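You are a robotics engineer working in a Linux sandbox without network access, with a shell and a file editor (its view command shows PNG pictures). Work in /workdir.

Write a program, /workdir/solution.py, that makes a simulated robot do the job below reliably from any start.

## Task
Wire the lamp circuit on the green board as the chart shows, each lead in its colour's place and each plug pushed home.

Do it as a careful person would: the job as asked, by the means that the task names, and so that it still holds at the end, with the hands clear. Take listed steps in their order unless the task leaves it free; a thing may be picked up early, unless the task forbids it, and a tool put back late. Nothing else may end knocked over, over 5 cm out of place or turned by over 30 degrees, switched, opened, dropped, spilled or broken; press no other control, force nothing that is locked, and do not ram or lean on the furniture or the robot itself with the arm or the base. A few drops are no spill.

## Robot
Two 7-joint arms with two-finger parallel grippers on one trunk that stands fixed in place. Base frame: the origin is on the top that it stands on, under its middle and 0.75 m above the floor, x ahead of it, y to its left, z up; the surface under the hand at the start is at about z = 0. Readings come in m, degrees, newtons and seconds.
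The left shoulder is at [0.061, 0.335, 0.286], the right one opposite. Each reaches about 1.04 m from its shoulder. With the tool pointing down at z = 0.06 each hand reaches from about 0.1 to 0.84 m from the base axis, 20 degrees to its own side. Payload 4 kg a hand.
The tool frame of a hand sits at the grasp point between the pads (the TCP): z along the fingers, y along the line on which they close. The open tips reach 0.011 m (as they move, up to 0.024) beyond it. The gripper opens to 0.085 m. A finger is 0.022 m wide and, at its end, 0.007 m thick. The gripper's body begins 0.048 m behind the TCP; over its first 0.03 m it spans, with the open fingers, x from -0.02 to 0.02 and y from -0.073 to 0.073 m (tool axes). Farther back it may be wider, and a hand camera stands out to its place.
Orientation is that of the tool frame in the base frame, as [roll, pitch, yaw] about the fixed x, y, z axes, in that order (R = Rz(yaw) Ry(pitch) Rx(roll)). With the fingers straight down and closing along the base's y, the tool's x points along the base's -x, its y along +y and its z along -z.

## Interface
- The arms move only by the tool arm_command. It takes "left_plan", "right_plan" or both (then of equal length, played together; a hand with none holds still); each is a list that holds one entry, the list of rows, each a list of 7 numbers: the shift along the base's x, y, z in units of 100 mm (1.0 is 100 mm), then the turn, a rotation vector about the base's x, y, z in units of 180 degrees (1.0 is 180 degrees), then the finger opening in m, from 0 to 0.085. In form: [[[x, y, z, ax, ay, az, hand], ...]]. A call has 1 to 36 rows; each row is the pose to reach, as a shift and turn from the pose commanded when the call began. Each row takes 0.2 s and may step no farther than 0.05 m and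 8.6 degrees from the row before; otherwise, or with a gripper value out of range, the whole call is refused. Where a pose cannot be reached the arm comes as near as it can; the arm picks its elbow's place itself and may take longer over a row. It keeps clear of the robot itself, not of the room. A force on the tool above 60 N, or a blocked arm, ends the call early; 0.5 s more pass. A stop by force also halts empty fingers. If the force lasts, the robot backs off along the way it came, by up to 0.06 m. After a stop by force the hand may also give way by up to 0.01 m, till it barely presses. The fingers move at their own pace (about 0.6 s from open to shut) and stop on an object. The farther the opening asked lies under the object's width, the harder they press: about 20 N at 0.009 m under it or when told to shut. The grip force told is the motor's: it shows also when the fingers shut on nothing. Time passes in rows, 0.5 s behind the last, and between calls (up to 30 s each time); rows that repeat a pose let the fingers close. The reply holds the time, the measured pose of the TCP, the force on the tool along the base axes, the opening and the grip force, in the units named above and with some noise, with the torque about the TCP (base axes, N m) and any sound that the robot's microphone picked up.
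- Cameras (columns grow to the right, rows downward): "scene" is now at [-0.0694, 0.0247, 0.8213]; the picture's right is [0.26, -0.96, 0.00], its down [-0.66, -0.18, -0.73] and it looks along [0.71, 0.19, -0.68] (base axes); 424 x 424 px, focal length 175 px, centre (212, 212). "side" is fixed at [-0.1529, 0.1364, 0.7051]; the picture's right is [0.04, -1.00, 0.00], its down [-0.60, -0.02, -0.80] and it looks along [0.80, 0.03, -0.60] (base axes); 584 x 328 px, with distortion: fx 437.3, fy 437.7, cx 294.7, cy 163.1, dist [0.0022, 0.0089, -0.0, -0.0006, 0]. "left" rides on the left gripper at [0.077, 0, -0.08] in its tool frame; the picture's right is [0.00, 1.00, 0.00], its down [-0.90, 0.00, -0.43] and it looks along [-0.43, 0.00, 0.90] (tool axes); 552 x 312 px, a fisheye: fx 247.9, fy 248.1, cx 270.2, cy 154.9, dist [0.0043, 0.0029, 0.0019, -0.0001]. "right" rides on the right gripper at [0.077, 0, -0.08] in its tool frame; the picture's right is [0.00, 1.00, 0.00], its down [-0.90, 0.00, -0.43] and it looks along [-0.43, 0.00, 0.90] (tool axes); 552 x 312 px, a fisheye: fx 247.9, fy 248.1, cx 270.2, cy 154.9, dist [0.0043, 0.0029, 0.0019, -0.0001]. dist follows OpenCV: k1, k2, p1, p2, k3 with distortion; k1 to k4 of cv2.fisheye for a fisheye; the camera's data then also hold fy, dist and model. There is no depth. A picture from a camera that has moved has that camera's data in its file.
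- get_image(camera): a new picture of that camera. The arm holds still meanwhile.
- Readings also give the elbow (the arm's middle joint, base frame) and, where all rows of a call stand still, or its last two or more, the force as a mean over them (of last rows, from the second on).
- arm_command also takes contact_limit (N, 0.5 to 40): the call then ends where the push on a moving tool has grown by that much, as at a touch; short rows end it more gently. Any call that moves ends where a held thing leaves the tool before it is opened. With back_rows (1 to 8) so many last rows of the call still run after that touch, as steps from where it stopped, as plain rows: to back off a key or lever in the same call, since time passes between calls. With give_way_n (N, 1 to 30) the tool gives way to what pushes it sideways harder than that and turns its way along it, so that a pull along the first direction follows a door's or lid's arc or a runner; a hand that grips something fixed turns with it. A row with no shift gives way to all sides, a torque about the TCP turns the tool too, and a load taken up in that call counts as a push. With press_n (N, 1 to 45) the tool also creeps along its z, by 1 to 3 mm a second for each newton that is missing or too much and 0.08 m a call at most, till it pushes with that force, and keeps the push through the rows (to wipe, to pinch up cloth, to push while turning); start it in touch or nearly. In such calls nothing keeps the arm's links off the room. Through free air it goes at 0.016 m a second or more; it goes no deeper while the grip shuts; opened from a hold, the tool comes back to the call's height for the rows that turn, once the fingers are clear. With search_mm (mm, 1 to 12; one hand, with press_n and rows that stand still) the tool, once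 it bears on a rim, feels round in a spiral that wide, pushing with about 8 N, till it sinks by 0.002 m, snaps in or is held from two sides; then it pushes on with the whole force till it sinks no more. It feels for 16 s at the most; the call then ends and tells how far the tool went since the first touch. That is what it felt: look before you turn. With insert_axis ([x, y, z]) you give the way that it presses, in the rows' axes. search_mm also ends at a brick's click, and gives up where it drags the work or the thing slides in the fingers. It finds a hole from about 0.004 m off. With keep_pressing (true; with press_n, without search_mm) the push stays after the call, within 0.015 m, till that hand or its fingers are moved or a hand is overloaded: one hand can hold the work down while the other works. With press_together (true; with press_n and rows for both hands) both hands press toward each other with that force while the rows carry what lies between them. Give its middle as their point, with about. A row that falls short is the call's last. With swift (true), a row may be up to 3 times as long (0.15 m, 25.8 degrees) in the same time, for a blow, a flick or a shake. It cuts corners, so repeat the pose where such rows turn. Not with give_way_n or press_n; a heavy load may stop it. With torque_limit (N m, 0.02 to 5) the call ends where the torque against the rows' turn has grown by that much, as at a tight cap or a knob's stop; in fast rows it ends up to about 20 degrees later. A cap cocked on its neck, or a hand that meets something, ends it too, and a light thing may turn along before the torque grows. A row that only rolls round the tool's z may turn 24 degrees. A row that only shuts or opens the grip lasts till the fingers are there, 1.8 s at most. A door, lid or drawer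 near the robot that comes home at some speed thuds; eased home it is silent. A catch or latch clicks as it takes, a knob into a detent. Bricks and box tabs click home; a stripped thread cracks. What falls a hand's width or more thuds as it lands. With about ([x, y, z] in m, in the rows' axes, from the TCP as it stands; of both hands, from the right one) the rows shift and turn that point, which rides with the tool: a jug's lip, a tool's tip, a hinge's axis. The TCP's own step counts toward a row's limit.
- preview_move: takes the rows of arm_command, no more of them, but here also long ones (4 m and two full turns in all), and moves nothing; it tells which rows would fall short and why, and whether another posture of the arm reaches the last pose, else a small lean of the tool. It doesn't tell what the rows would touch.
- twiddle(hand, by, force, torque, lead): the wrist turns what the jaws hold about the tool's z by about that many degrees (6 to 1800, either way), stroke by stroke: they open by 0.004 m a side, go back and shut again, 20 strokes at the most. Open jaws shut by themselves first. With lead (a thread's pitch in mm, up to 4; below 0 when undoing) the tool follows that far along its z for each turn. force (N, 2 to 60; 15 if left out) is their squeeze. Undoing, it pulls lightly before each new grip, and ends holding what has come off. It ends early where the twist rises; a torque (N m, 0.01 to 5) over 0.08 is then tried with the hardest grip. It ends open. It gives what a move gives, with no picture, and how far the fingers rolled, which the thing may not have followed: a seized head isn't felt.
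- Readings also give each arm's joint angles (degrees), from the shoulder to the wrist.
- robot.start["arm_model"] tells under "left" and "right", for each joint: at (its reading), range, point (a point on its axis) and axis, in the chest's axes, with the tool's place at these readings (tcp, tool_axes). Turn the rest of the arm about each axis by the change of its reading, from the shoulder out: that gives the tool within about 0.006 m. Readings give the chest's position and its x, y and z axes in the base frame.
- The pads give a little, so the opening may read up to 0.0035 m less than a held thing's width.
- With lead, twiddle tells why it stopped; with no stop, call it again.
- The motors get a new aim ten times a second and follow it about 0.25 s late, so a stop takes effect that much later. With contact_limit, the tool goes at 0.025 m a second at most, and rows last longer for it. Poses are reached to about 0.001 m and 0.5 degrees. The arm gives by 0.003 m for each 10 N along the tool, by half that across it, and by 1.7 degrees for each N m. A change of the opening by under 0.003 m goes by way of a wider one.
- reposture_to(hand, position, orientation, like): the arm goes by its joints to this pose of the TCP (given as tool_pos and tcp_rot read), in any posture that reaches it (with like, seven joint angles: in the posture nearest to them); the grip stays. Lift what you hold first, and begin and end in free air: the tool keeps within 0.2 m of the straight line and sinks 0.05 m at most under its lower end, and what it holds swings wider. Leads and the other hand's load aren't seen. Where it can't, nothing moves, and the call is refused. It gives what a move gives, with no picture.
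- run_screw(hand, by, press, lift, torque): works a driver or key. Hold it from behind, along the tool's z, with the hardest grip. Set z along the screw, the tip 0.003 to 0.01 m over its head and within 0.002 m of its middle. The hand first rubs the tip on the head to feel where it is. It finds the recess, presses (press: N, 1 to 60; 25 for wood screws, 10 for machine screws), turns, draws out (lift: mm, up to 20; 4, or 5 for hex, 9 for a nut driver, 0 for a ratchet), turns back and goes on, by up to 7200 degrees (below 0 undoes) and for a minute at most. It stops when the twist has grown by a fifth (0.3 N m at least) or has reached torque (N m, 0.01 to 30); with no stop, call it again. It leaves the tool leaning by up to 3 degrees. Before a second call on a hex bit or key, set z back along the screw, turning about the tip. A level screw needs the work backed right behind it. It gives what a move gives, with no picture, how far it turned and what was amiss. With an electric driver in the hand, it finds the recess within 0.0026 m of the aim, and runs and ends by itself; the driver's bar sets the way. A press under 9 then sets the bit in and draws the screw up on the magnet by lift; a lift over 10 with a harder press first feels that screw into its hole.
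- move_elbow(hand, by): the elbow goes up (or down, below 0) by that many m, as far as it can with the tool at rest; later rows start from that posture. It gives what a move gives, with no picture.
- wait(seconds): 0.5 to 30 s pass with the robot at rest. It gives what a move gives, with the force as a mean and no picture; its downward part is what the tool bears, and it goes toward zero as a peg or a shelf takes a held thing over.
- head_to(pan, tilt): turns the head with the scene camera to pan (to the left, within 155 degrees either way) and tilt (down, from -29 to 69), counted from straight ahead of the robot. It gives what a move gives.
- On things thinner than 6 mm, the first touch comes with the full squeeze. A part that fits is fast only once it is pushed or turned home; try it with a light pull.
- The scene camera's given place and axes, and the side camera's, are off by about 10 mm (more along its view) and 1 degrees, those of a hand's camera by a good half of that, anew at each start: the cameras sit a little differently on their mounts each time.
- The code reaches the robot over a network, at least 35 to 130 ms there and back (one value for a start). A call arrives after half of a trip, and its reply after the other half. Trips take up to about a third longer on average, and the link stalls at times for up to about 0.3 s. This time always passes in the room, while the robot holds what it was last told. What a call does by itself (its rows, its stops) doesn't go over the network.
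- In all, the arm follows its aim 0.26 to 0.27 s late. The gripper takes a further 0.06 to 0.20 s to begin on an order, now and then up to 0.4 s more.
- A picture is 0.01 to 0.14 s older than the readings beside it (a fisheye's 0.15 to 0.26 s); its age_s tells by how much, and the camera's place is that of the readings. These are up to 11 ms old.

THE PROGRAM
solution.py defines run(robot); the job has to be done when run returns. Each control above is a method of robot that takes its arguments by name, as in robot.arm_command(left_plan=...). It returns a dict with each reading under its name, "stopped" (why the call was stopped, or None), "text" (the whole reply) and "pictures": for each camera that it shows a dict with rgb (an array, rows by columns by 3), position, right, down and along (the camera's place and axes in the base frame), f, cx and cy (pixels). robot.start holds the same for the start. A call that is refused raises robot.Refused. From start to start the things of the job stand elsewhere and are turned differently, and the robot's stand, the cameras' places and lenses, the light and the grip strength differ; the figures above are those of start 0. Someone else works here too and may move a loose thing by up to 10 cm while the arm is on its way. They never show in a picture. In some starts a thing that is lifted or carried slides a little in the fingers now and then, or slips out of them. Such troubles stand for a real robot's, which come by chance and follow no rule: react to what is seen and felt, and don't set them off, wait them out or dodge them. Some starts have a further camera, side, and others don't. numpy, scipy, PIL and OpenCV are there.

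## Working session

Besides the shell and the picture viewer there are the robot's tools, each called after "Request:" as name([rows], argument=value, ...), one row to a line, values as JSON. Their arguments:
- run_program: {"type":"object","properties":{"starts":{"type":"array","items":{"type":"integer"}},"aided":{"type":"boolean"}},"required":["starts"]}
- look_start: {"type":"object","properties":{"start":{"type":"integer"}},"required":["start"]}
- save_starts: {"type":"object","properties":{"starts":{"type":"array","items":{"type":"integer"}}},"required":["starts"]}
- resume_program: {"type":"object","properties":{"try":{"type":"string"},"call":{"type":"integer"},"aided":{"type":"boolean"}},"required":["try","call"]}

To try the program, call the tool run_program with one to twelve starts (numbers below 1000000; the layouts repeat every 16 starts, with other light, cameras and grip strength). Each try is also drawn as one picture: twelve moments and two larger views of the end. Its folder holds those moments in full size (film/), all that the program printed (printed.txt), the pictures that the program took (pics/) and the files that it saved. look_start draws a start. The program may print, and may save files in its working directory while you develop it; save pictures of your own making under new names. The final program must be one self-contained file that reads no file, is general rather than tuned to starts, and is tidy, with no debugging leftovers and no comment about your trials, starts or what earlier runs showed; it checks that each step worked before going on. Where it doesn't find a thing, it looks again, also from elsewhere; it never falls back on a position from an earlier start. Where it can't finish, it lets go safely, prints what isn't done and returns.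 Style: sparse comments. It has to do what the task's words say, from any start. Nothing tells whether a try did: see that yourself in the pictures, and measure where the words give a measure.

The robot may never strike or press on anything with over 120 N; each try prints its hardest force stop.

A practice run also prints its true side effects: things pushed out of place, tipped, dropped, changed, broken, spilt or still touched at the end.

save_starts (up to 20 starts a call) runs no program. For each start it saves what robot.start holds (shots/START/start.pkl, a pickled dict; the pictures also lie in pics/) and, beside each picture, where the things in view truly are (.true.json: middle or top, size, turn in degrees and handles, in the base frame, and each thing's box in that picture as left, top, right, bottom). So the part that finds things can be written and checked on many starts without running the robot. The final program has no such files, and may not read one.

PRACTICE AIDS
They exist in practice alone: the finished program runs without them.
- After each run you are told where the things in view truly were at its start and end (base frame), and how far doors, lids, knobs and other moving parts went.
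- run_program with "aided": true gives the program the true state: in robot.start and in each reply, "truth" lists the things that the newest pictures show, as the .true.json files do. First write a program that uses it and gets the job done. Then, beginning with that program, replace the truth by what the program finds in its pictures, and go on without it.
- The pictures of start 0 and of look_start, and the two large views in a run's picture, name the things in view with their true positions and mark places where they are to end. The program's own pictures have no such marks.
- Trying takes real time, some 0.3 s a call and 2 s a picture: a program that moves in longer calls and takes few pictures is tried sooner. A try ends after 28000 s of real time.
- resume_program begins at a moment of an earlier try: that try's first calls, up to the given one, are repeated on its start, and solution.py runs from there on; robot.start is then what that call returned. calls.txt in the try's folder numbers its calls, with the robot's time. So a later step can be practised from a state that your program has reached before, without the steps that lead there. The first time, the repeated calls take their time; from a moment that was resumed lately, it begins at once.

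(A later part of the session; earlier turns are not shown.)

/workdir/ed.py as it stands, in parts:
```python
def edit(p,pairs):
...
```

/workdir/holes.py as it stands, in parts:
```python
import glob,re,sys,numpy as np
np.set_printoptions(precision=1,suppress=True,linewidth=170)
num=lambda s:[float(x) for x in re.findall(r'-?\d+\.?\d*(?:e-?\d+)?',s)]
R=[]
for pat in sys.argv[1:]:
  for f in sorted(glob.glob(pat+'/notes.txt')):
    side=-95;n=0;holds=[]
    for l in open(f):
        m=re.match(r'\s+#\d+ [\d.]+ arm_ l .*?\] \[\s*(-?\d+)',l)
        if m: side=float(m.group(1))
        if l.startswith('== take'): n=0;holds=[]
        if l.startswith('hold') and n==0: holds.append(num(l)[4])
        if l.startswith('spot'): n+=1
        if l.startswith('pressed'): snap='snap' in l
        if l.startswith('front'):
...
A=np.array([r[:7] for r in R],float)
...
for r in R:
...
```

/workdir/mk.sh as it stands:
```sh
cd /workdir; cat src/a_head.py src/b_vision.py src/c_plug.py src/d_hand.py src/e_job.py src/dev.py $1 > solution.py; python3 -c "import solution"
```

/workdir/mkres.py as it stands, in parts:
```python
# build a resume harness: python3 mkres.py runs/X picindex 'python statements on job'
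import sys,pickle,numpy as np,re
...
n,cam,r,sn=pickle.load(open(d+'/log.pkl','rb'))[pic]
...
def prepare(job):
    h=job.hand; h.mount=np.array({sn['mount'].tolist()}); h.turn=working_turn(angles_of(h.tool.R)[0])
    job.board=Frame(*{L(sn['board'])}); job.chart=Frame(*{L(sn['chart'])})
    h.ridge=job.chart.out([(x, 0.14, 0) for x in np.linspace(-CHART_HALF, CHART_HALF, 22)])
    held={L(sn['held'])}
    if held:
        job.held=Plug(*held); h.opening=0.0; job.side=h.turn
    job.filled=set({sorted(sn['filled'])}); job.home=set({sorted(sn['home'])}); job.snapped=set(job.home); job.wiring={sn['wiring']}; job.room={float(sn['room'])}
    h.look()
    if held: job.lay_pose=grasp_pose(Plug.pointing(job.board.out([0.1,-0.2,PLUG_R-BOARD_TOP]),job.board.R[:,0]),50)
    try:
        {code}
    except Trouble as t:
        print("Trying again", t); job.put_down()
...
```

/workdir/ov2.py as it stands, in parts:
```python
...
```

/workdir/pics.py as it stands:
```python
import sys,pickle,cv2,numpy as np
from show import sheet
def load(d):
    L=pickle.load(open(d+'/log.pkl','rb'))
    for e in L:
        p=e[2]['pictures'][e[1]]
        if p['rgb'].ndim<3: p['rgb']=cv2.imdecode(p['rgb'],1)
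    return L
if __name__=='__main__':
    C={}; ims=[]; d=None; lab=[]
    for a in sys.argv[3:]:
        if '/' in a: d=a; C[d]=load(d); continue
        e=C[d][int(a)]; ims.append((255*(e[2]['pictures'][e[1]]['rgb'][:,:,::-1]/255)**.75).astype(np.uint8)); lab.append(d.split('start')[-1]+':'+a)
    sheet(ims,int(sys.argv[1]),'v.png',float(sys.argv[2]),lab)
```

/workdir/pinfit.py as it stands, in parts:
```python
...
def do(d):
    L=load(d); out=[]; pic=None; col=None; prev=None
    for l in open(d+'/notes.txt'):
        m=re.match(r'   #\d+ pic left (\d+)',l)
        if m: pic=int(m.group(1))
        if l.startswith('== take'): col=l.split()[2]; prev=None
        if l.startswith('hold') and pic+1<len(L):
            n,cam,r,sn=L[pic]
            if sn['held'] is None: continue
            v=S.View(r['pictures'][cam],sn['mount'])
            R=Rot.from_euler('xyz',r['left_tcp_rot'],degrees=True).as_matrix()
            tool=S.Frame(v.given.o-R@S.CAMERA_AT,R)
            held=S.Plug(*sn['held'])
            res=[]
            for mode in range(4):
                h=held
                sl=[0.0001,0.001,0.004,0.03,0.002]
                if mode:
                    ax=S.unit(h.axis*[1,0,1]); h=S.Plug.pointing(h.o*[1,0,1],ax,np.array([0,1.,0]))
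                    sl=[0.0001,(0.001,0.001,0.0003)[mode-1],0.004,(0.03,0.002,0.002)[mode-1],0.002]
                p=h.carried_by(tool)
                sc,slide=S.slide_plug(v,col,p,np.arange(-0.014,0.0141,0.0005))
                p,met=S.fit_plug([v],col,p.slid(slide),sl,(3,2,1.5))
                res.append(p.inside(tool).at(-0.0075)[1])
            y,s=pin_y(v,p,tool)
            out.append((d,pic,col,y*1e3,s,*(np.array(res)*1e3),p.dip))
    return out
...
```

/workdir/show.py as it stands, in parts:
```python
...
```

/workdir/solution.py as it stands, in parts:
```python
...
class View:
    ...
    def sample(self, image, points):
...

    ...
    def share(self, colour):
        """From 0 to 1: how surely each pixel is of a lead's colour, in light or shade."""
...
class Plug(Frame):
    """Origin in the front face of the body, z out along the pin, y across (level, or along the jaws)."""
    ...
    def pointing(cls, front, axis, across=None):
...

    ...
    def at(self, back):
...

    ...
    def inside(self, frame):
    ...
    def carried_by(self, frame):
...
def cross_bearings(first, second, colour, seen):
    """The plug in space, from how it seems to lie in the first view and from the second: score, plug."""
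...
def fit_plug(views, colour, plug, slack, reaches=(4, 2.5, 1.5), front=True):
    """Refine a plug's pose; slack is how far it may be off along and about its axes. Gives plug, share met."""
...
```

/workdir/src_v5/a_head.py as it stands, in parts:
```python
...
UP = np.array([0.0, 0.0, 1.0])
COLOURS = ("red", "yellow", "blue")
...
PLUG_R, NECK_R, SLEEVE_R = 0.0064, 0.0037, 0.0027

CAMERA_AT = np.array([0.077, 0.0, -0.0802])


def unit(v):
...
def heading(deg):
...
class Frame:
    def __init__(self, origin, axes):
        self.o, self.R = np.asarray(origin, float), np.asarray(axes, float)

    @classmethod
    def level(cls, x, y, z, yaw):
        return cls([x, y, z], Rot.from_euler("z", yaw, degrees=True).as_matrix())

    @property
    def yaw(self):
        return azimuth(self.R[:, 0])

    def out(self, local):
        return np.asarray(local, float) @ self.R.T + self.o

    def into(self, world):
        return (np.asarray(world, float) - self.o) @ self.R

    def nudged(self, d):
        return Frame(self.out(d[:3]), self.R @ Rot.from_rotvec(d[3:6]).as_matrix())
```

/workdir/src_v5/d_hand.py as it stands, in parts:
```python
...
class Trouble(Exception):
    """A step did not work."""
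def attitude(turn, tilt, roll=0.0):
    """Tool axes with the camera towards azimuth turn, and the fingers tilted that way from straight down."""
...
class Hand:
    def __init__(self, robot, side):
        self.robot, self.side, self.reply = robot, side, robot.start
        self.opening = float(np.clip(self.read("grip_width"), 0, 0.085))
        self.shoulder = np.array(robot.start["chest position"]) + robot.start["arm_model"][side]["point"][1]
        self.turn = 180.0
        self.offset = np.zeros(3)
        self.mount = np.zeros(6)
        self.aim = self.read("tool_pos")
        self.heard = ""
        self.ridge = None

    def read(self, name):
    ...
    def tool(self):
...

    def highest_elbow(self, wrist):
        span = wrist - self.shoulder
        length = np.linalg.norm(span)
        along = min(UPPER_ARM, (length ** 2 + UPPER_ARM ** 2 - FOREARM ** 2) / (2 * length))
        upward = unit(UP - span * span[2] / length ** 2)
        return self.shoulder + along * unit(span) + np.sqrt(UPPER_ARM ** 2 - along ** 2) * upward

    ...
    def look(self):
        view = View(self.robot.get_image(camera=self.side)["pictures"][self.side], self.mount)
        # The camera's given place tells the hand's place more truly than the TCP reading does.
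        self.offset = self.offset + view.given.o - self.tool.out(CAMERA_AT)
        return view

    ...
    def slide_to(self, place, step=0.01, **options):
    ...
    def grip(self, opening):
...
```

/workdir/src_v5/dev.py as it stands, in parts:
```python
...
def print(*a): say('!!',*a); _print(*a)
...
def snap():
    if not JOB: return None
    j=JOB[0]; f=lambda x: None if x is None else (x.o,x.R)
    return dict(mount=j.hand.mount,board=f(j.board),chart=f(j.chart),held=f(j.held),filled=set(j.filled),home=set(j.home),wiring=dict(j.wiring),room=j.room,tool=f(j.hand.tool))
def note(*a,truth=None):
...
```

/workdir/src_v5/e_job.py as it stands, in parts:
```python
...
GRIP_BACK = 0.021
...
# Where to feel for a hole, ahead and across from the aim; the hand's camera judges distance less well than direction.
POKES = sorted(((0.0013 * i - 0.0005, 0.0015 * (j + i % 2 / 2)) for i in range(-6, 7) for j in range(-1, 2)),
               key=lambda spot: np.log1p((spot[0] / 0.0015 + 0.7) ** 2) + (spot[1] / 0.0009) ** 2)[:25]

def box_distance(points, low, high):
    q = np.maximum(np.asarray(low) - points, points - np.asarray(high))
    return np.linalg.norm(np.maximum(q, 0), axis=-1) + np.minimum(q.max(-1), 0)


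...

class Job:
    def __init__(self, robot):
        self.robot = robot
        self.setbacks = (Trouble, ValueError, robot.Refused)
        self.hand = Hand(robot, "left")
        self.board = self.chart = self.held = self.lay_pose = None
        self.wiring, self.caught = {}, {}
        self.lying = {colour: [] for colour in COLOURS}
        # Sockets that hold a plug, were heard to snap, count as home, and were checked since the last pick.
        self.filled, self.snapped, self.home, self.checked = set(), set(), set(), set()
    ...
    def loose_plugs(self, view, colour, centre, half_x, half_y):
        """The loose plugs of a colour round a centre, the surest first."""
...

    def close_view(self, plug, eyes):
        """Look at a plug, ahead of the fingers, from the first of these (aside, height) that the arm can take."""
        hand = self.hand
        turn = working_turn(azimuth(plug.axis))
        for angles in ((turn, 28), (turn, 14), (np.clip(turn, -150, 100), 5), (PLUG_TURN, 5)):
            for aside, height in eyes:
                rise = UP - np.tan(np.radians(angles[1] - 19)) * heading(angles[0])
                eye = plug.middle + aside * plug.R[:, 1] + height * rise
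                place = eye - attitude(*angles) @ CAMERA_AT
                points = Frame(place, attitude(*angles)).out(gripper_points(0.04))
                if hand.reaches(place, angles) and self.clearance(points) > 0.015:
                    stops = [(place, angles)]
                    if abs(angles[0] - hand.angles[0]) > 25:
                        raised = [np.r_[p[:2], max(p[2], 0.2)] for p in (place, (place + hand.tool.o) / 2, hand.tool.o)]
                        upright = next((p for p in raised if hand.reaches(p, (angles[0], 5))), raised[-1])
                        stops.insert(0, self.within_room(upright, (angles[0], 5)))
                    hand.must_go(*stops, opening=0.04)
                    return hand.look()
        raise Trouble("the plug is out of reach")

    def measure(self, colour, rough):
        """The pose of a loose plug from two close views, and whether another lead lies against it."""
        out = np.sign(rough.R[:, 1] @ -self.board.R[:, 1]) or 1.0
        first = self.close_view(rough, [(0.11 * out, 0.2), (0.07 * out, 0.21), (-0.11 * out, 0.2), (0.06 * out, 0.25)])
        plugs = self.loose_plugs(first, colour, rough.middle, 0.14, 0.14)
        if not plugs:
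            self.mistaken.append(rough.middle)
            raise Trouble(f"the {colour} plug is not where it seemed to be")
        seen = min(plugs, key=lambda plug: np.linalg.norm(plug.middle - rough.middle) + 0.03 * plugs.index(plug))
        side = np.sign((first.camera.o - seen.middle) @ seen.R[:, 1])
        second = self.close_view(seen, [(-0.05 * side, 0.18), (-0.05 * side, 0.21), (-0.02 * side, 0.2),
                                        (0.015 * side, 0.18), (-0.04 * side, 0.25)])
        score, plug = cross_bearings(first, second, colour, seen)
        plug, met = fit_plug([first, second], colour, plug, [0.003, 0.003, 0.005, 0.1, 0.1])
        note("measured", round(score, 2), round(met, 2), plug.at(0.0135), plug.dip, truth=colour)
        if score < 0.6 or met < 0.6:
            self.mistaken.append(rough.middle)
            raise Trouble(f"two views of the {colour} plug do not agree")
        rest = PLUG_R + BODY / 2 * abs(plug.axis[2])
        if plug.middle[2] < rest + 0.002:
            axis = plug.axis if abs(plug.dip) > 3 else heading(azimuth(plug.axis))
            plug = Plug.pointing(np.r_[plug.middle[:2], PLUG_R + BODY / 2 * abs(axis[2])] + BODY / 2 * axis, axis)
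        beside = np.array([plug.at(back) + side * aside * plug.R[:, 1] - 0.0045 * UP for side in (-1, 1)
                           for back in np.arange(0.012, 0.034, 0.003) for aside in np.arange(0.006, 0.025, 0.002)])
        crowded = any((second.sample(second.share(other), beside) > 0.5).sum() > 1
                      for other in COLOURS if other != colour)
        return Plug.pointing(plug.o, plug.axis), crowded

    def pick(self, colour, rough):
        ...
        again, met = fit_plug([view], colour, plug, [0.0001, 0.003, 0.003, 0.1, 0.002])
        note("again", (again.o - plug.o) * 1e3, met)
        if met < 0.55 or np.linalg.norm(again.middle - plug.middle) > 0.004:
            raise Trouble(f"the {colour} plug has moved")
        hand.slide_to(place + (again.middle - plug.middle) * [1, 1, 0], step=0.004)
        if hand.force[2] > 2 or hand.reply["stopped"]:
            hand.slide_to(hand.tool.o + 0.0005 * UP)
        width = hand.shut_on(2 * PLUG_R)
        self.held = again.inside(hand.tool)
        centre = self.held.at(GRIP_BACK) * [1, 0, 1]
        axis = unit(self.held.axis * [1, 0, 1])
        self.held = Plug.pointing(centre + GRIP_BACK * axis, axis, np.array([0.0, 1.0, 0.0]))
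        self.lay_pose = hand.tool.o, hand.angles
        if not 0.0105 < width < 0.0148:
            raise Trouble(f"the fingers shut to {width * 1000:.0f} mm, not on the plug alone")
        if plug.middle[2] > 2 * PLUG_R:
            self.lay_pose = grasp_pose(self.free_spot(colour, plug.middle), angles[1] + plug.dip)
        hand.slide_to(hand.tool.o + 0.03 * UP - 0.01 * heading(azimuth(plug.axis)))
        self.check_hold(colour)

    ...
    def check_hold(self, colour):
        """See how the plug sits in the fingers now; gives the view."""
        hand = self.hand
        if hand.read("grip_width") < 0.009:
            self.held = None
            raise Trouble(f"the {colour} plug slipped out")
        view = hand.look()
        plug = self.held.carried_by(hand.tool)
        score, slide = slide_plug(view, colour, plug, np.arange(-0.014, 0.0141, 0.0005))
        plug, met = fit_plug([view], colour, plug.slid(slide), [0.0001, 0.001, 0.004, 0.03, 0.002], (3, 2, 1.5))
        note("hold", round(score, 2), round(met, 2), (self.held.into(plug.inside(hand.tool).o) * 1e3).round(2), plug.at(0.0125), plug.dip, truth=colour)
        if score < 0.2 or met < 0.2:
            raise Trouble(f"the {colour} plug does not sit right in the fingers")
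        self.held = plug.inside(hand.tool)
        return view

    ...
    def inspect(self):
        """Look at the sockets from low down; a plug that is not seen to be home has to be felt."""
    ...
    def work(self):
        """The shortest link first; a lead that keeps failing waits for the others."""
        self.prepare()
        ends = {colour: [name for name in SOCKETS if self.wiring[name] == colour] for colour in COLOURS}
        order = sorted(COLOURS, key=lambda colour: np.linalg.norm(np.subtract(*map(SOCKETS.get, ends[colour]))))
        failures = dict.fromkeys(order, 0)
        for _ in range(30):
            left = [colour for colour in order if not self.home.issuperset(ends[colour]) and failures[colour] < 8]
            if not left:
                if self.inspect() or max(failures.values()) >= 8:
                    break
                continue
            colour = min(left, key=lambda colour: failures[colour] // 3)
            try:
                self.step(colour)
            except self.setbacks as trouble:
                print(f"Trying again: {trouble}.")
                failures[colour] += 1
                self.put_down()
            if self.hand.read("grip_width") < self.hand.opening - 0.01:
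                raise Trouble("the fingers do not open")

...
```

```bash
cd /workdir && python3 - <<'E'
from ed import edit
edit('src/a_head.py',[("\nCAMERA_AT = np.array([0.077, 0.0, -0.0802])\n","")])
edit('src/d_hand.py',[
("        self.mount = np.zeros(6)\n","        self.mount, self.seats = np.zeros(6), []\n"),
("    def highest_elbow(self, wrist):",'''    @property
    def camera_at(self):
        """The camera's given place in the tool frame, from the first looks, which are taken from all round."""
        return np.mean(self.seats[:4], axis=0)

    def highest_elbow(self, wrist):'''),
("""        # The camera's given place tells the hand's place more truly than the TCP reading does.
        self.offset = self.offset + view.given.o - self.tool.out(CAMERA_AT)
""","""        as_read = Frame(self.read("tool_pos"), self.tool.R)
        self.seats.append(as_read.into(view.given.o))
        # The camera's given place tells the hand's place more truly than the TCP reading does.
        self.offset = view.given.o - as_read.out(self.camera_at)
""")])
edit('src/e_job.py',[
(("POKES = sorted","\n\n\ndef box_distance"),'''POKES = sorted(((0.0013 * i - 0.0005, 0.00075 * j) for i in range(-5, 6) for j in range(-3, 4) if (i + j) % 2 == 0),
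               key=lambda spot: (1 + (spot[0] / 0.0015 + 0.6) ** 2) * (1 + (spot[1] / 0.0011) ** 2) ** 1.5)[:28]'''),
("eye - attitude(*angles) @ CAMERA_AT","eye - attitude(*angles) @ hand.camera_at"),
("    def close_view(self, plug, eyes):","    def close_view(self, plug, eyes, lift):"),
("aside * plug.R[:, 1] + height * rise","aside * plug.R[:, 1] + (height + lift) * rise"),
(("    def measure(self, colour, rough):","        rest = PLUG_R"),'''    def two_views(self, colour, rough, lift):
        """A loose plug as two close views show it: score, share of edges met, plug, the second view."""
        out = np.sign(rough.R[:, 1] @ -self.board.R[:, 1]) or 1.0
        first = self.close_view(rough, [(0.11 * out, 0.2), (0.07 * out, 0.21), (-0.11 * out, 0.2),
                                        (0.06 * out, 0.25)], lift)
        plugs = self.loose_plugs(first, colour, rough.middle, 0.14, 0.14)
        if not plugs:
            self.mistaken.append(rough.middle)
            raise Trouble(f"the {colour} plug is not where it seemed to be")
        seen = min(plugs, key=lambda plug: np.linalg.norm(plug.middle - rough.middle) + 0.03 * plugs.index(plug))
        side = np.sign((first.camera.o - seen.middle) @ seen.R[:, 1])
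        second = self.close_view(seen, [(-0.05 * side, 0.18), (-0.05 * side, 0.21), (-0.02 * side, 0.2),
                                        (0.015 * side, 0.18), (-0.04 * side, 0.25)], lift)
        score, plug = cross_bearings(first, second, colour, seen)
        plug, met = fit_plug([first, second], colour, plug, [0.003, 0.003, 0.005, 0.1, 0.1])
        note("measured", round(score, 2), round(met, 2), plug.at(0.0135), plug.dip, truth=colour)
        return score, met, plug, second

    def measure(self, colour, rough):
        """The pose of a loose plug, and whether another lead lies against it."""
        # From higher up, the fingers cannot brush a wire and move the plug between the views.
        for lift in (0.0, 0.07):
            score, met, plug, view = self.two_views(colour, rough, lift)
            if score > 0.88:
                break
        if score < 0.6 or met < 0.6:
            self.mistaken.append(rough.middle)
            raise Trouble(f"two views of the {colour} plug do not agree")
'''),
("""        crowded = any((second.sample(second.share(other), beside) > 0.5).sum() > 1
                      for other in COLOURS if other != colour)""",
"""        crowded = any((view.sample(view.share(other), beside) > 0.5).sum() > 1 for other in COLOURS if other != colour)"""),
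("""        self.held = again.inside(hand.tool)
        centre = self.held.at(GRIP_BACK) * [1, 0, 1]
        axis = unit(self.held.axis * [1, 0, 1])
        self.held = Plug.pointing(centre + GRIP_BACK * axis, axis, np.array([0.0, 1.0, 0.0]))
""","""        self.held = between_pads(again.inside(hand.tool))
"""),
("class Job:\n",'''def between_pads(plug):
    """A plug in the tool frame, brought into the middle plane of the jaws."""
    axis = unit(plug.axis * [1, 0, 1])
    return Plug.pointing(plug.at(GRIP_BACK) * [1, 0, 1] + GRIP_BACK * axis, axis, np.array([0.0, 1.0, 0.0]))


class Job:
'''),
("        plug = self.held.carried_by(hand.tool)\n        score, slide","        plug = between_pads(self.held).carried_by(hand.tool)\n        score, slide"),
("[0.0001, 0.001, 0.004, 0.03, 0.002], (3, 2, 1.5))","[0.0001, 0.0001, 0.004, 0.002, 0.002], (3, 2, 1.5))"),
("if self.inspect() or max(failures.values()) >= 8:","if self.inspect():"),
("for _ in range(30):","for _ in range(36):"),
])
edit('src/dev.py',[("return dict(mount=j.hand.mount,","return dict(seats=[s.tolist() for s in j.hand.seats[:4]],mount=j.hand.mount,")])
edit('mkres.py',[("h.turn=working_turn","h.seats=[np.array(s) for s in {sn.get('seats',[])}]; h.turn=working_turn")])
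E
sh mk.sh; python3 -c "
import solution as S, numpy as np
print((np.array(S.POKES)*1e3).round(1).tolist())"; sed -n 28,36p src/a_head.py; sed -i 's/S.CAMERA_AT/np.mean(sn.get("seats") or [[0.077,0,-0.0802]],0)/g' fg.py ov2.py pinfit.py
```

```text
[[-0.5, 0.0], [-1.8, -0.8], [-1.8, 0.8], [-3.1, 0.0], [0.8, -0.8], [0.8, 0.8], [2.1, 0.0], [-0.5, -1.5], [-0.5, 1.5], [-5.7, 0.0], [-4.4, -0.8], [-4.4, 0.8], [4.7, 0.0], [-3.1, -1.5], [-3.1, 1.5], [-1.8, -2.3], [-1.8, 2.3], [3.4, -0.8], [3.4, 0.8], [2.1, -1.5], [2.1, 1.5], [0.8, -2.3], [0.8, 2.3], [-7.0, -0.8], [-7.0, 0.8], [6.0, -0.8], [6.0, 0.8], [-5.7, -1.5]]
CHART_LEAN = 30.0
DRAWING_HEIGHT, DRAWING_SCALE = 0.147, 1.08

# A plug is placed by the middle of its body's front face; lengths run back from there.
PIN, BODY, NECK, SLEEVE = 0.014, 0.0274, 0.0307, 0.0395
PLUG_R, NECK_R, SLEEVE_R = 0.0064, 0.0037, 0.0027


def unit(v):
```

Request:
run_program(starts=[249,243,191], aided=true)

```text
start 249: the program ran to its end; ended at 424 s after 202 calls; force stops 0; side effects: none; picture: runs/042_start249/film.png
truly, at the start (base frame, m): red lead middle [0.668, 0.256, 0.003]; red plug middle [0.519, 0.105, 0.006], turned -79.0 degrees; red plug middle [0.816, 0.408, 0.006], turned -83.0 degrees; yellow lead middle [0.622, 0.288, 0.003]; yellow plug middle [0.481, 0.13, 0.006], turned -101.0 degrees; yellow plug middle [0.763, 0.446, 0.006], turned -107.0 degrees; blue lead middle [0.618, 0.376, 0.003]; blue plug middle [0.455, 0.24, 0.006], turned 21.0 degrees; blue plug middle [0.781, 0.511, 0.006], turned -73.0 degrees; wiring chart middle [0.287, 0.555, 0.133], turned 42.0 degrees; slide switch middle [0.516, 0.486, 0.044], slid to 0.0 (shut 0.0, open 0.014); circuit board middle [0.546,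 0.478, 0.033], turned 51.0 degrees
truly, at the end (base frame, m): red lead middle [0.489, 0.451, 0.1]; red plug middle [0.47, 0.365, 0.045], turned -95.0 degrees; red plug middle [0.57, 0.413, 0.045], turned 85.0 degrees; yellow lead middle [0.598, 0.542, 0.116]; yellow plug middle [0.608, 0.459, 0.045], turned -94.0 degrees; yellow plug middle [0.634, 0.507, 0.045], turned -155.0 degrees; blue lead middle [0.593, 0.458, 0.087]; blue plug middle [0.511, 0.333, 0.045], turned -95.0 degrees; blue plug middle [0.669, 0.551, 0.045], turned 110.0 degrees; slide switch middle [0.516, 0.486, 0.044], slid to 0.0 (shut 0.0, open 0.014); circuit board middle [0.546, 0.478, 0.033], turned 51.0 degrees
truly, parts that move: slide switch slides from 0 (shut) to 14 (open) mm: 0 at the start, 0 to 0 on the way, 0 at the end
All six plugs are home.

start 243: the program ran to its end; ended at 390 s after 194 calls; force stops 0; side effects: none; picture: runs/042_start243/film.png
truly, at the start (base frame, m): red lead middle [0.486, 0.184, 0.003]; red plug middle [0.304, 0.074, 0.006], turned -86.0 degrees; red plug middle [0.667, 0.293, 0.006], turned -125.0 degrees; yellow lead middle [0.605, 0.285, 0.003]; yellow plug middle [0.448, 0.143, 0.007], turned -135.0 degrees; yellow plug middle [0.761, 0.428, 0.006], turned 160.0 degrees; blue lead middle [0.538, 0.318, 0.003]; blue plug middle [0.401, 0.156, 0.006], turned -133.0 degrees; blue plug middle [0.674, 0.48, 0.006], turned -60.0 degrees; wiring chart middle [0.305, 0.608, 0.133], turned 40.0 degrees; slide switch middle [0.411, 0.401, 0.044], slid to 0.0 (shut 0.0, open 0.014); circuit board middle [0.44, 0.392, 0.033], turned 50.0 degrees
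truly, at the end (base frame, m): red lead middle [0.38, 0.357, 0.118]; red plug middle [0.363, 0.281, 0.045], turned -50.0 degrees; red plug middle [0.464, 0.327, 0.045], turned 86.0 degrees; yellow lead middle [0.494, 0.455, 0.126]; yellow plug middle [0.502, 0.373, 0.045], turned -95.0 degrees; yellow plug middle [0.528, 0.421, 0.045], turned 170.0 degrees; blue lead middle [0.459, 0.376, 0.124]; blue plug middle [0.403, 0.248, 0.045], turned -5.0 degrees; blue plug middle [0.565, 0.464, 0.045], turned 111.0 degrees; slide switch middle [0.411, 0.401, 0.044], slid to 0.0 (shut 0.0, open 0.014); circuit board middle [0.44, 0.392, 0.033], turned 50.0 degrees
truly, parts that move: slide switch slides from 0 (shut) to 14 (open) mm: 0 at the start, 0 to 0 on the way, 0 at the end
All six plugs are home.

start 191: the program ran to its end; ended at 482 s after 224 calls; force stops 0; side effects: none; picture: runs/042_start191/film.png
truly, at the start (base frame, m): red lead middle [0.576, 0.253, 0.004]; red plug middle [0.409, 0.123, 0.006], turned -116.0 degrees; red plug middle [0.742, 0.384, 0.006], turned 170.0 degrees; yellow lead middle [0.668, 0.34, 0.003]; yellow plug middle [0.525, 0.185, 0.006], turned -84.0 degrees; yellow plug middle [0.807, 0.499, 0.006], turned -109.0 degrees; blue lead middle [0.527, 0.341, 0.003]; blue plug middle [0.346, 0.231, 0.006], turned 87.0 degrees; blue plug middle [0.708, 0.452, 0.006], turned -80.0 degrees; wiring chart middle [0.384, 0.649, 0.133], turned 44.0 degrees; slide switch middle [0.459, 0.458, 0.044], slid to -0.0 (shut 0.0, open 0.014); circuit board middle [0.487, 0.444, 0.033], turned 41.0 degrees
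truly, at the end (base frame, m): red lead middle [0.425, 0.425, 0.108]; red plug middle [0.394, 0.346, 0.045], turned -94.0 degrees; red plug middle [0.501, 0.376, 0.045], turned 85.0 degrees; yellow lead middle [0.593, 0.474, 0.062]; yellow plug middle [0.546, 0.416, 0.045], turned -94.0 degrees; yellow plug middle [0.579, 0.458, 0.045], turned 122.0 degrees; blue lead middle [0.516, 0.429, 0.078]; blue plug middle [0.429, 0.307, 0.045], turned -95.0 degrees; blue plug middle [0.623, 0.495, 0.046], turned 53.0 degrees; slide switch middle [0.46, 0.457, 0.044], slid to 0.0 (shut 0.0, open 0.014); circuit board middle [0.488, 0.444, 0.033], turned 41.0 degrees
truly, parts that move: slide switch slides from 0 (shut) to 14 (open) mm: -0 at the start, -0 to -0 on the way, 0 at the end
All six plugs are home.
```

```bash
cd /workdir && python3 sum.py runs/042*; python3 holes.py 'runs/042*'; grep -h "stands D\|stands C\|corner\|neck" runs/042_start191/notes.txt | cut -c1-170; python3 fg.py runs/042_start249 runs/042_start243 runs/042_start191 >/dev/null
cat > src/exp12.py <<'E'

# practice harness: the fingers open over the board for some of the plugs
import random
COUNT=[0]; _enter=Job.enter
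def enter(self,colour,name):
    rnd=random.Random(int(abs(self.hand.mount[0])*1e7)); which=rnd.sample(range(7),2)
    COUNT[0]+=1
    if COUNT[0]-1 in which:
        rnd=random.Random(int(abs(self.hand.mount[1])*1e7)+COUNT[0]); hand=self.hand
        off=rnd.uniform(0.002,0.015)*heading(rnd.uniform(0,360))+rnd.uniform(0,0.03)*UP
        note('== drop',name,off)
        hand.slide_to(hand.tool.o+off); hand.grip(0.03); hand.grip(0.0)
    return _enter(self,colour,name)
Job.enter=enter
E
sh mk.sh src/exp12.py
```

```text
## runs/042_start191 t 482.3 takes 6 push ['D'] pokes 6 freed 1 lifts 0 gap 0.1821
    62 pin is in True
    66 !! All six plugs are home.
## runs/042_start243 t 390.0 takes 6 push [] pokes 6 freed 0 lifts 0 gap 0.1463
    48 hold 0.9 0.43 [0.   0.04 1.9 ] [0.5645 0.4651 0.0652] 89.8219 [([0.413, 0.162, 0.007], 90), ([0.565, 0.464, 0.067], 1)]
    60 !! All six plugs are home.
## runs/042_start249 t 424.4 takes 6 push [] pokes 6 freed 1 lifts 3 gap 0.1046
    61 !! All six plugs are home.
18 ahead [-1.6 -1.6 -1.4 -1.  -0.7 -0.4 -0.2] across [-0.3 -0.3 -0.1  0.1  0.5  0.6  0.6]
[-0.8  0.5  2.   1.   0.   0.6  0.5] runs/042_start191/notes.txt
[-0.9 -0.1 -0.9  1.   1.   1.6  0.2] runs/042_start243/notes.txt
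stands C 0.73 1.0 [-0.   0.1  0.9] [([0.545, 0.416, 0.045], 0), ([0.579, 0.458, 0.045], 0)]
stands D 0.67 0.74 [0.1 0.  3.3] [([0.429, 0.307, 0.045], 0), ([0.622, 0.496, 0.048], 1)]
neck width 0.0072 
corner 0.0314 
stands D 0.65 0.72 [0.2 0.1 1.2] [([0.429, 0.307, 0.045], 0), ([0.623, 0.495, 0.046], 2)]
stands C 0.02 0.26 [-0.3  0.1 -0.8] [([0.546, 0.416, 0.045], 0), ([0.579, 0.458, 0.045], 0)]
stands C 0.71 1.0 [-0.1 -0.   0.4] [([0.546, 0.416, 0.045], 0), ([0.579, 0.458, 0.045], 0)]
```

View /workdir/v.png

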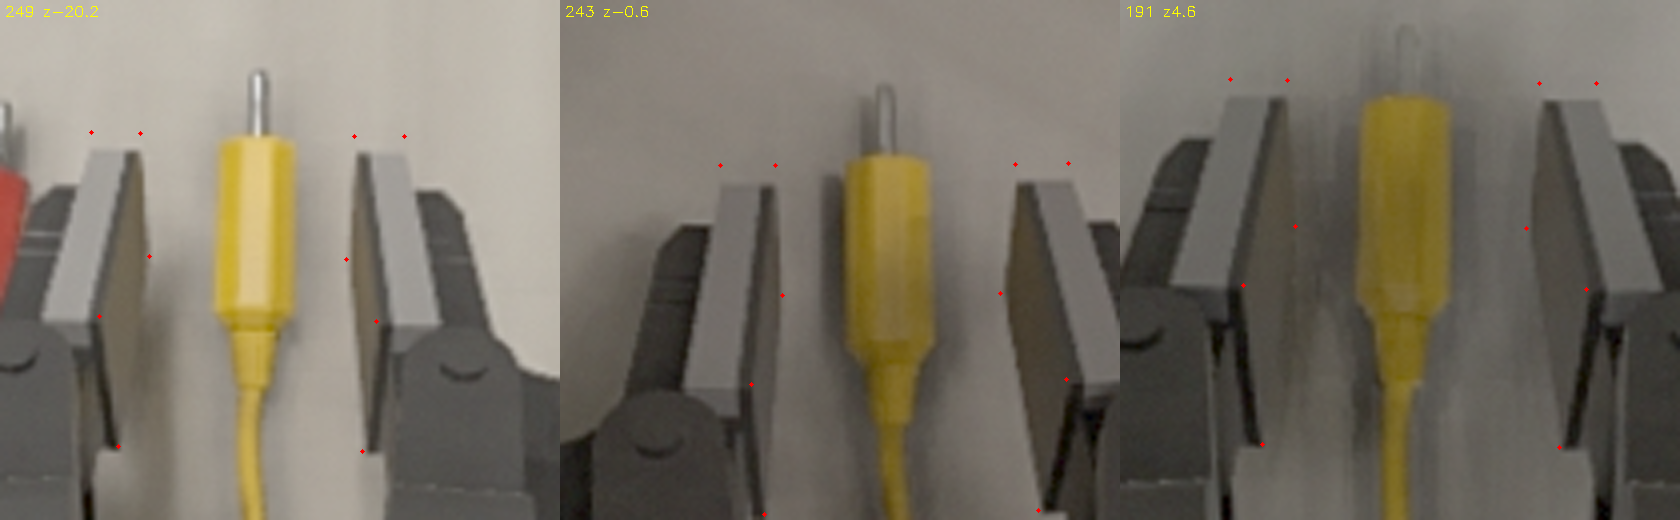

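```bash
cd /workdir && awk '/== take blue.*to D/,0' runs/042_start191/notes.txt | grep -v -e '^elbow' -e '^  seen' | cut -c1-250 | sed -n 14,100p; python3 pics.py 3 1.0 runs/042_start191 58 59 60 61 62 63 64 65 66
```

```text
   #175 366.2 arm_ l  [0.6935, 0.4267, 0.0248] [29 50  0] F [-0.01, 0.19, 0.04] w 0.0129 2.1 q [ -4  56  -8 110 -44 -42  20] e 0.5264  
   #176 367.8 arm_ l  [0.6935, 0.4267, 0.0248] [29 50  0] F [0.12, 0.27, 0.19] w 0.0129 20.8 q [ -4  56  -8 110 -44 -42  20] e 0.5264  
   #177 369.6 arm_ l  [0.6841, 0.4217, 0.0546] [29 50  0] F [0.15, 0.05, -0.05] w 0.0129 20.9 q [ -3  51  -8 112 -46 -40  22] e 0.5498  
   #178 pic left 55
hold 0.85 0.8 [0.   0.2  0.46] [0.7017 0.432  0.0362] 0.001 [([0.428, 0.307, 0.045], 0), ([0.701, 0.431, 0.036], 90)]
   #179 378.1 arm_ l {'contact_limit': 3.5} [0.6483, 0.4185, 0.1397] [-66  -8   0] F [0.1, -0.7, -0.3] w 0.0129 20.7 q [-5 49  0 63  8 71 68] e 0.5656  
   #180 380.7 arm_ l {'contact_limit': 3.5} [0.6354, 0.4175, 0.143] [-80 -40   0] F [0.03, -0.18, -0.14] w 0.0129 20.4 q [15 55 11 64 30 77 62] e 0.5302  
   #181 pic left 56
hold 0.81 0.61 [-0.01 -0.2  -0.02] [0.6322 0.4369 0.1233] 89.798 [([0.428, 0.307, 0.045], 0), ([0.632, 0.435, 0.123], 1)]
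board [0.4878 0.4453 0.032 ] 41.4044 0.8043 
aim -0.19 -0.42 
   #182 383.0 arm_ l  [0.6302, 0.4429, 0.0996] [-80 -41   0] F [0.27, -0.1, 0.04] w 0.0129 20.7 q [14 57 12 68 31 70 59] e 0.5126  
   #183 pic left 57
hold 0.86 0.63 [-0.01 -0.04 -0.33] [0.627  0.4623 0.0804] 89.543 [([0.428, 0.307, 0.045], 0), ([0.627, 0.461, 0.08], 1)]
board [0.4877 0.4452 0.032 ] 41.4188 0.7718 
aim 0.14 -0.43 
   #184 385.0 arm_ l  [0.6255, 0.4768, 0.0862] [-80 -40   0] F [-0.02, -0.48, -0.41] w 0.0129 20.6 q [10 57 12 71 32 66 60] e 0.5144  
   #185 pic left 58
hold 0.86 0.72 [-0.    0.04  0.79] [0.622  0.4961 0.0662] 89.8715 [([0.428, 0.307, 0.045], 0), ([0.622, 0.495, 0.067], 1)]
across red 0.0 [False False False False] 
across yellow 0.3488 [ True  True  True  True] 
   #186 390.9 arm_ l {'contact_limit': 3} [0.6934, 0.4888, 0.1385] [-80 -40   0] F [-0.11, -0.14, -0.31] w 0.0129 20.7 q [ 7 62 11 47 30 81 71] e 0.4777  
   #187 396.4 arm_ l {'contact_limit': 5} [0.6252, 0.4778, 0.0868] [-80 -40   0] F [0.24, -0.16, -0.09] w 0.0129 20.5 q [11 57 13 71 31 66 61] e 0.513  
   #188 pic left 59
hold 0.84 0.67 [ 0.   -0.04  0.32] [0.6219 0.4974 0.0662] 89.7904 [([0.429, 0.307, 0.045], 0), ([0.622, 0.496, 0.067], 1)]
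across red 0.0 [False False False False] 
across yellow 0.2747 [ True  True  True  True] 
   #189 402.3 arm_ l {'contact_limit': 3} [0.5568, 0.4638, 0.1385] [-80 -41   0] F [0.0, -0.05, -0.25] w 0.0129 20.9 q [15 46 14 86 33 64 57] e 0.579  
   #190 407.9 arm_ l {'contact_limit': 5} [0.6254, 0.4759, 0.0851] [-80 -40   0] F [0.37, -0.19, -0.19] w 0.0129 20.9 q [11 57 12 71 32 66 61] e 0.5149  
   #191 pic left 60
hold 0.89 0.65 [ 0.    0.01 -0.11] [0.622  0.4954 0.0649] 89.7637 [([0.429, 0.307, 0.045], 0), ([0.622, 0.494, 0.066], 1)]
across red 0.0 [False False False False] 
across yellow 0.2006 [ True  True  True  True] 
   #192 414.3 arm_ l {'contact_limit': 3} [0.6855, 0.5396, 0.1382] [-80 -40   0] F [-0.98, -1.25, -0.8] w 0.0129 20.3 q [ 3 61 11 51 30 76 74] e 0.4887  
   #193 420.4 arm_ l {'contact_limit': 5} [0.6254, 0.4775, 0.0867] [-80 -40   0] F [0.06, 0.5, 0.12] w 0.0129 20.3 q [10 57 12 71 32 67 60] e 0.5113  
   #194 pic left 61
hold 0.88 0.63 [ 0.    0.05 -0.15] [0.6218 0.4968 0.0666] 89.7487 [([0.429, 0.307, 0.045], 1), ([0.622, 0.496, 0.067], 0)]
across red 0.0 [False False False False] 
across yellow 0.2685 [ True  True  True  True] 
   #195 426.8 arm_ l {'contact_limit': 3} [0.5475, 0.5139, 0.1395] [-80 -40   0] F [-0.01, 0.08, -0.12] w 0.0129 21.0 q [10 44 14 89 35 60 60] e 0.5876  
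   #196 432.9 arm_ l {'contact_limit': 5} [0.6262, 0.4766, 0.0871] [-80 -40   0] F [0.24, 0.01, -0.39] w 0.0129 20.7 q [11 57 12 71 32 66 60] e 0.5117  
   #197 pic left 62
hold 0.86 0.72 [-0.    0.01  0.13] [0.6231 0.4961 0.0668] 89.5112 [([0.429, 0.307, 0.045], 1), ([0.623, 0.495, 0.068], 1)]
board [0.4877 0.445  0.032 ] 41.4142 0.8289 
aim 0.06 -0.26 
spot -0.5 0.0 
   #198 434.6 arm_ l  [0.6252, 0.4774, 0.0821] [-80 -40   0] F [0.33, -0.2, 0.16] w 0.0129 20.3 q [11 58 12 71 32 66 60] e 0.5114  
   #199 437.2 arm_ l {'contact_limit': 3.5} [0.625, 0.4778, 0.0751] [-80 -40   0] F [-0.35, -0.41, 1.34] w 0.0129 20.5 q [11 58 12 71 32 65 59] e 0.5063  
poke [ 0.06  0.4  -3.66] [-0.35 -0.41  1.34] 
   #200 441.4 arm_ l {'contact_limit': 15} [0.6258, 0.4776, 0.066] [-80 -41   0] F [-4.43, -1.59, 15.11] w 0.0129 20.5 q [11 60 13 71 32 65 58] e 0.4985  
pressed [-4.43 -1.59 15.11]  
   #201 442.8 arm_ l  [0.6258, 0.478, 0.0662] [-80 -41   0] F [-2.36, -0.96, 2.05] w 0.0129 20.8 q [11 59 12 71 32 65 59] e 0.5004  
   #202 444.2 arm_ l  [0.6258, 0.4781, 0.0663] [-80 -40   0] F [-2.15, -0.91, -0.65] w 0.0129 20.9 q [11 59 12 71 32 65 59] e 0.5004  
   #203 445.8 arm_ l {'contact_limit': 2.5} [0.6254, 0.4779, 0.0668] [-80 -40   0] F [-0.5, -1.8, 0.0] w 0.0129 20.1 q [11 59 12 71 32 64 59] e 0.4995 stopped in row 5 (left hand): the force on the tool changed by as much as was asked; the c 
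   #204 447.1 arm_ l  [0.6253, 0.478, 0.0669] [-80 -40   1] F [1.58, -1.85, -3.0] w 0.0129 20.9 q [11 59 12 72 32 64 59] e 0.5034  
pin is in True 
front [0.3643 0.8614 2.039 ] 
   #205 449.0 arm_ l  [0.6253, 0.4793, 0.0678] [-80 -40   0] F [0.34, -0.47, -0.18] w 0.0259 0.0 q [11 59 12 71 32 64 59] e 0.5015  
   #206 450.8 arm_ l  [0.6287, 0.4538, 0.0986] [-80 -40   0] F [-0.05, -0.12, 0.39] w 0.0259 0.1 q [13 57 12 69 31 69 60] e 0.5146  
== push D 
   #207 452.4 arm_ l  [0.6267, 0.4648, 0.114] [-80 -42   0] F [0.11, -0.23, -0.15] w 0.0259 0.0 q [12 56 12 69 32 71 61] e 0.5191  
   #208 pic left 63
board [0.4875 0.4452 0.032 ] 41.3414 0.7523 
aim 0.07 -0.29 
close look 
stands D 0.67 0.74 [0.1 0.  3.3] [([0.429, 0.307, 0.045], 0), ([0.622, 0.496, 0.048], 1)]
   #209 454.6 arm_ l  [0.6243, 0.4872, 0.0909] [-80 -42   0] F [-0.18, -0.38, 0.1] w 0.0259 0.4 q [11 57 13 71 33 66 60] e 0.5121  
   #210 456.4 arm_ l  [0.6243, 0.4872, 0.0912] [-80 -42   0] F [-0.23, -0.02, 0.65] w 0.0072 2.6 q [11 57 13 71 33 66 60] e 0.5121  
   #211 458.0 arm_ l  [0.6243, 0.4871, 0.0911] [-80 -42   0] F [-0.28, -0.01, 0.2] w 0.0072 23.9 q [11 57 13 71 33 66 60] e 0.5121  
neck width 0.0072 
   #212 461.9 arm_ l {'contact_limit': 20} [0.6259, 0.4876, 0.0887] [-80 -43   1] F [-2.38, -2.21, 19.62] w 0.0072 23.6 q [11 58 13 71 33 66 59] e 0.5093 stopped in row 15 (left hand): the force on the tool changed by as much as was asked; the  {'hea
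pressed [-2.38 -2.21 19.62] snap 
   #213 463.4 arm_ l  [0.6259, 0.4877, 0.0887] [-79 -42   1] F [-2.06, -1.61, 1.63] w 0.0072 24.0 q [11 58 13 71 33 66 59] e 0.5078  
corner 0.0314 
   #214 465.2 arm_ l  [0.6268, 0.4882, 0.0885] [-79 -42   1] F [-0.35, -0.07, 0.46] w 0.0263 0.0 q [11 58 13 71 33 67 59] e 0.5078  
   #215 467.0 arm_ l  [0.6321, 0.4616, 0.1175] [-79 -42   1] F [0.3, -0.12, 0.25] w 0.0263 0.1 q [13 56 12 68 32 72 60] e 0.5178  
   #216 pic left 64
board [0.4876 0.4454 0.032 ] 41.3865 0.7763 
aim -0.07 -0.59 
close look 
stands D 0.65 0.72 [0.2 0.1 1.2] [([0.429, 0.307, 0.045], 0), ([0.623, 0.495, 0.046], 2)]
   #217 469.7 arm_ l  [0.6323, 0.4621, 0.1813] [-80 -15   0] F [0.2, -0.23, 0.02] w 0.0263 0.1 q [-5 44  0 66 16 72 80] e 0.5925  
   #218 472.7 arm_ l  [0.4636, 0.1969, 0.1628] [-83 -28   0] F [-0.29, -0.04, 0.05] w 0.0851 0.1 q [32 37 -1 90 23 74 39] e 0.624  
   #219 pic left 65
board [0.4876 0.4454 0.032 ] 41.3345 0.7346 
stands + 0.5 1.0 [ 0.  -0.   2.3] [([0.394, 0.346, 0.045], 0), ([0.501, 0.376, 0.045], 0)]
stands A 0.67 1.0 [-0.   0.   1.8] [([0.394, 0.346, 0.045], 0), ([0.501, 0.376, 0.045], 0)]
```

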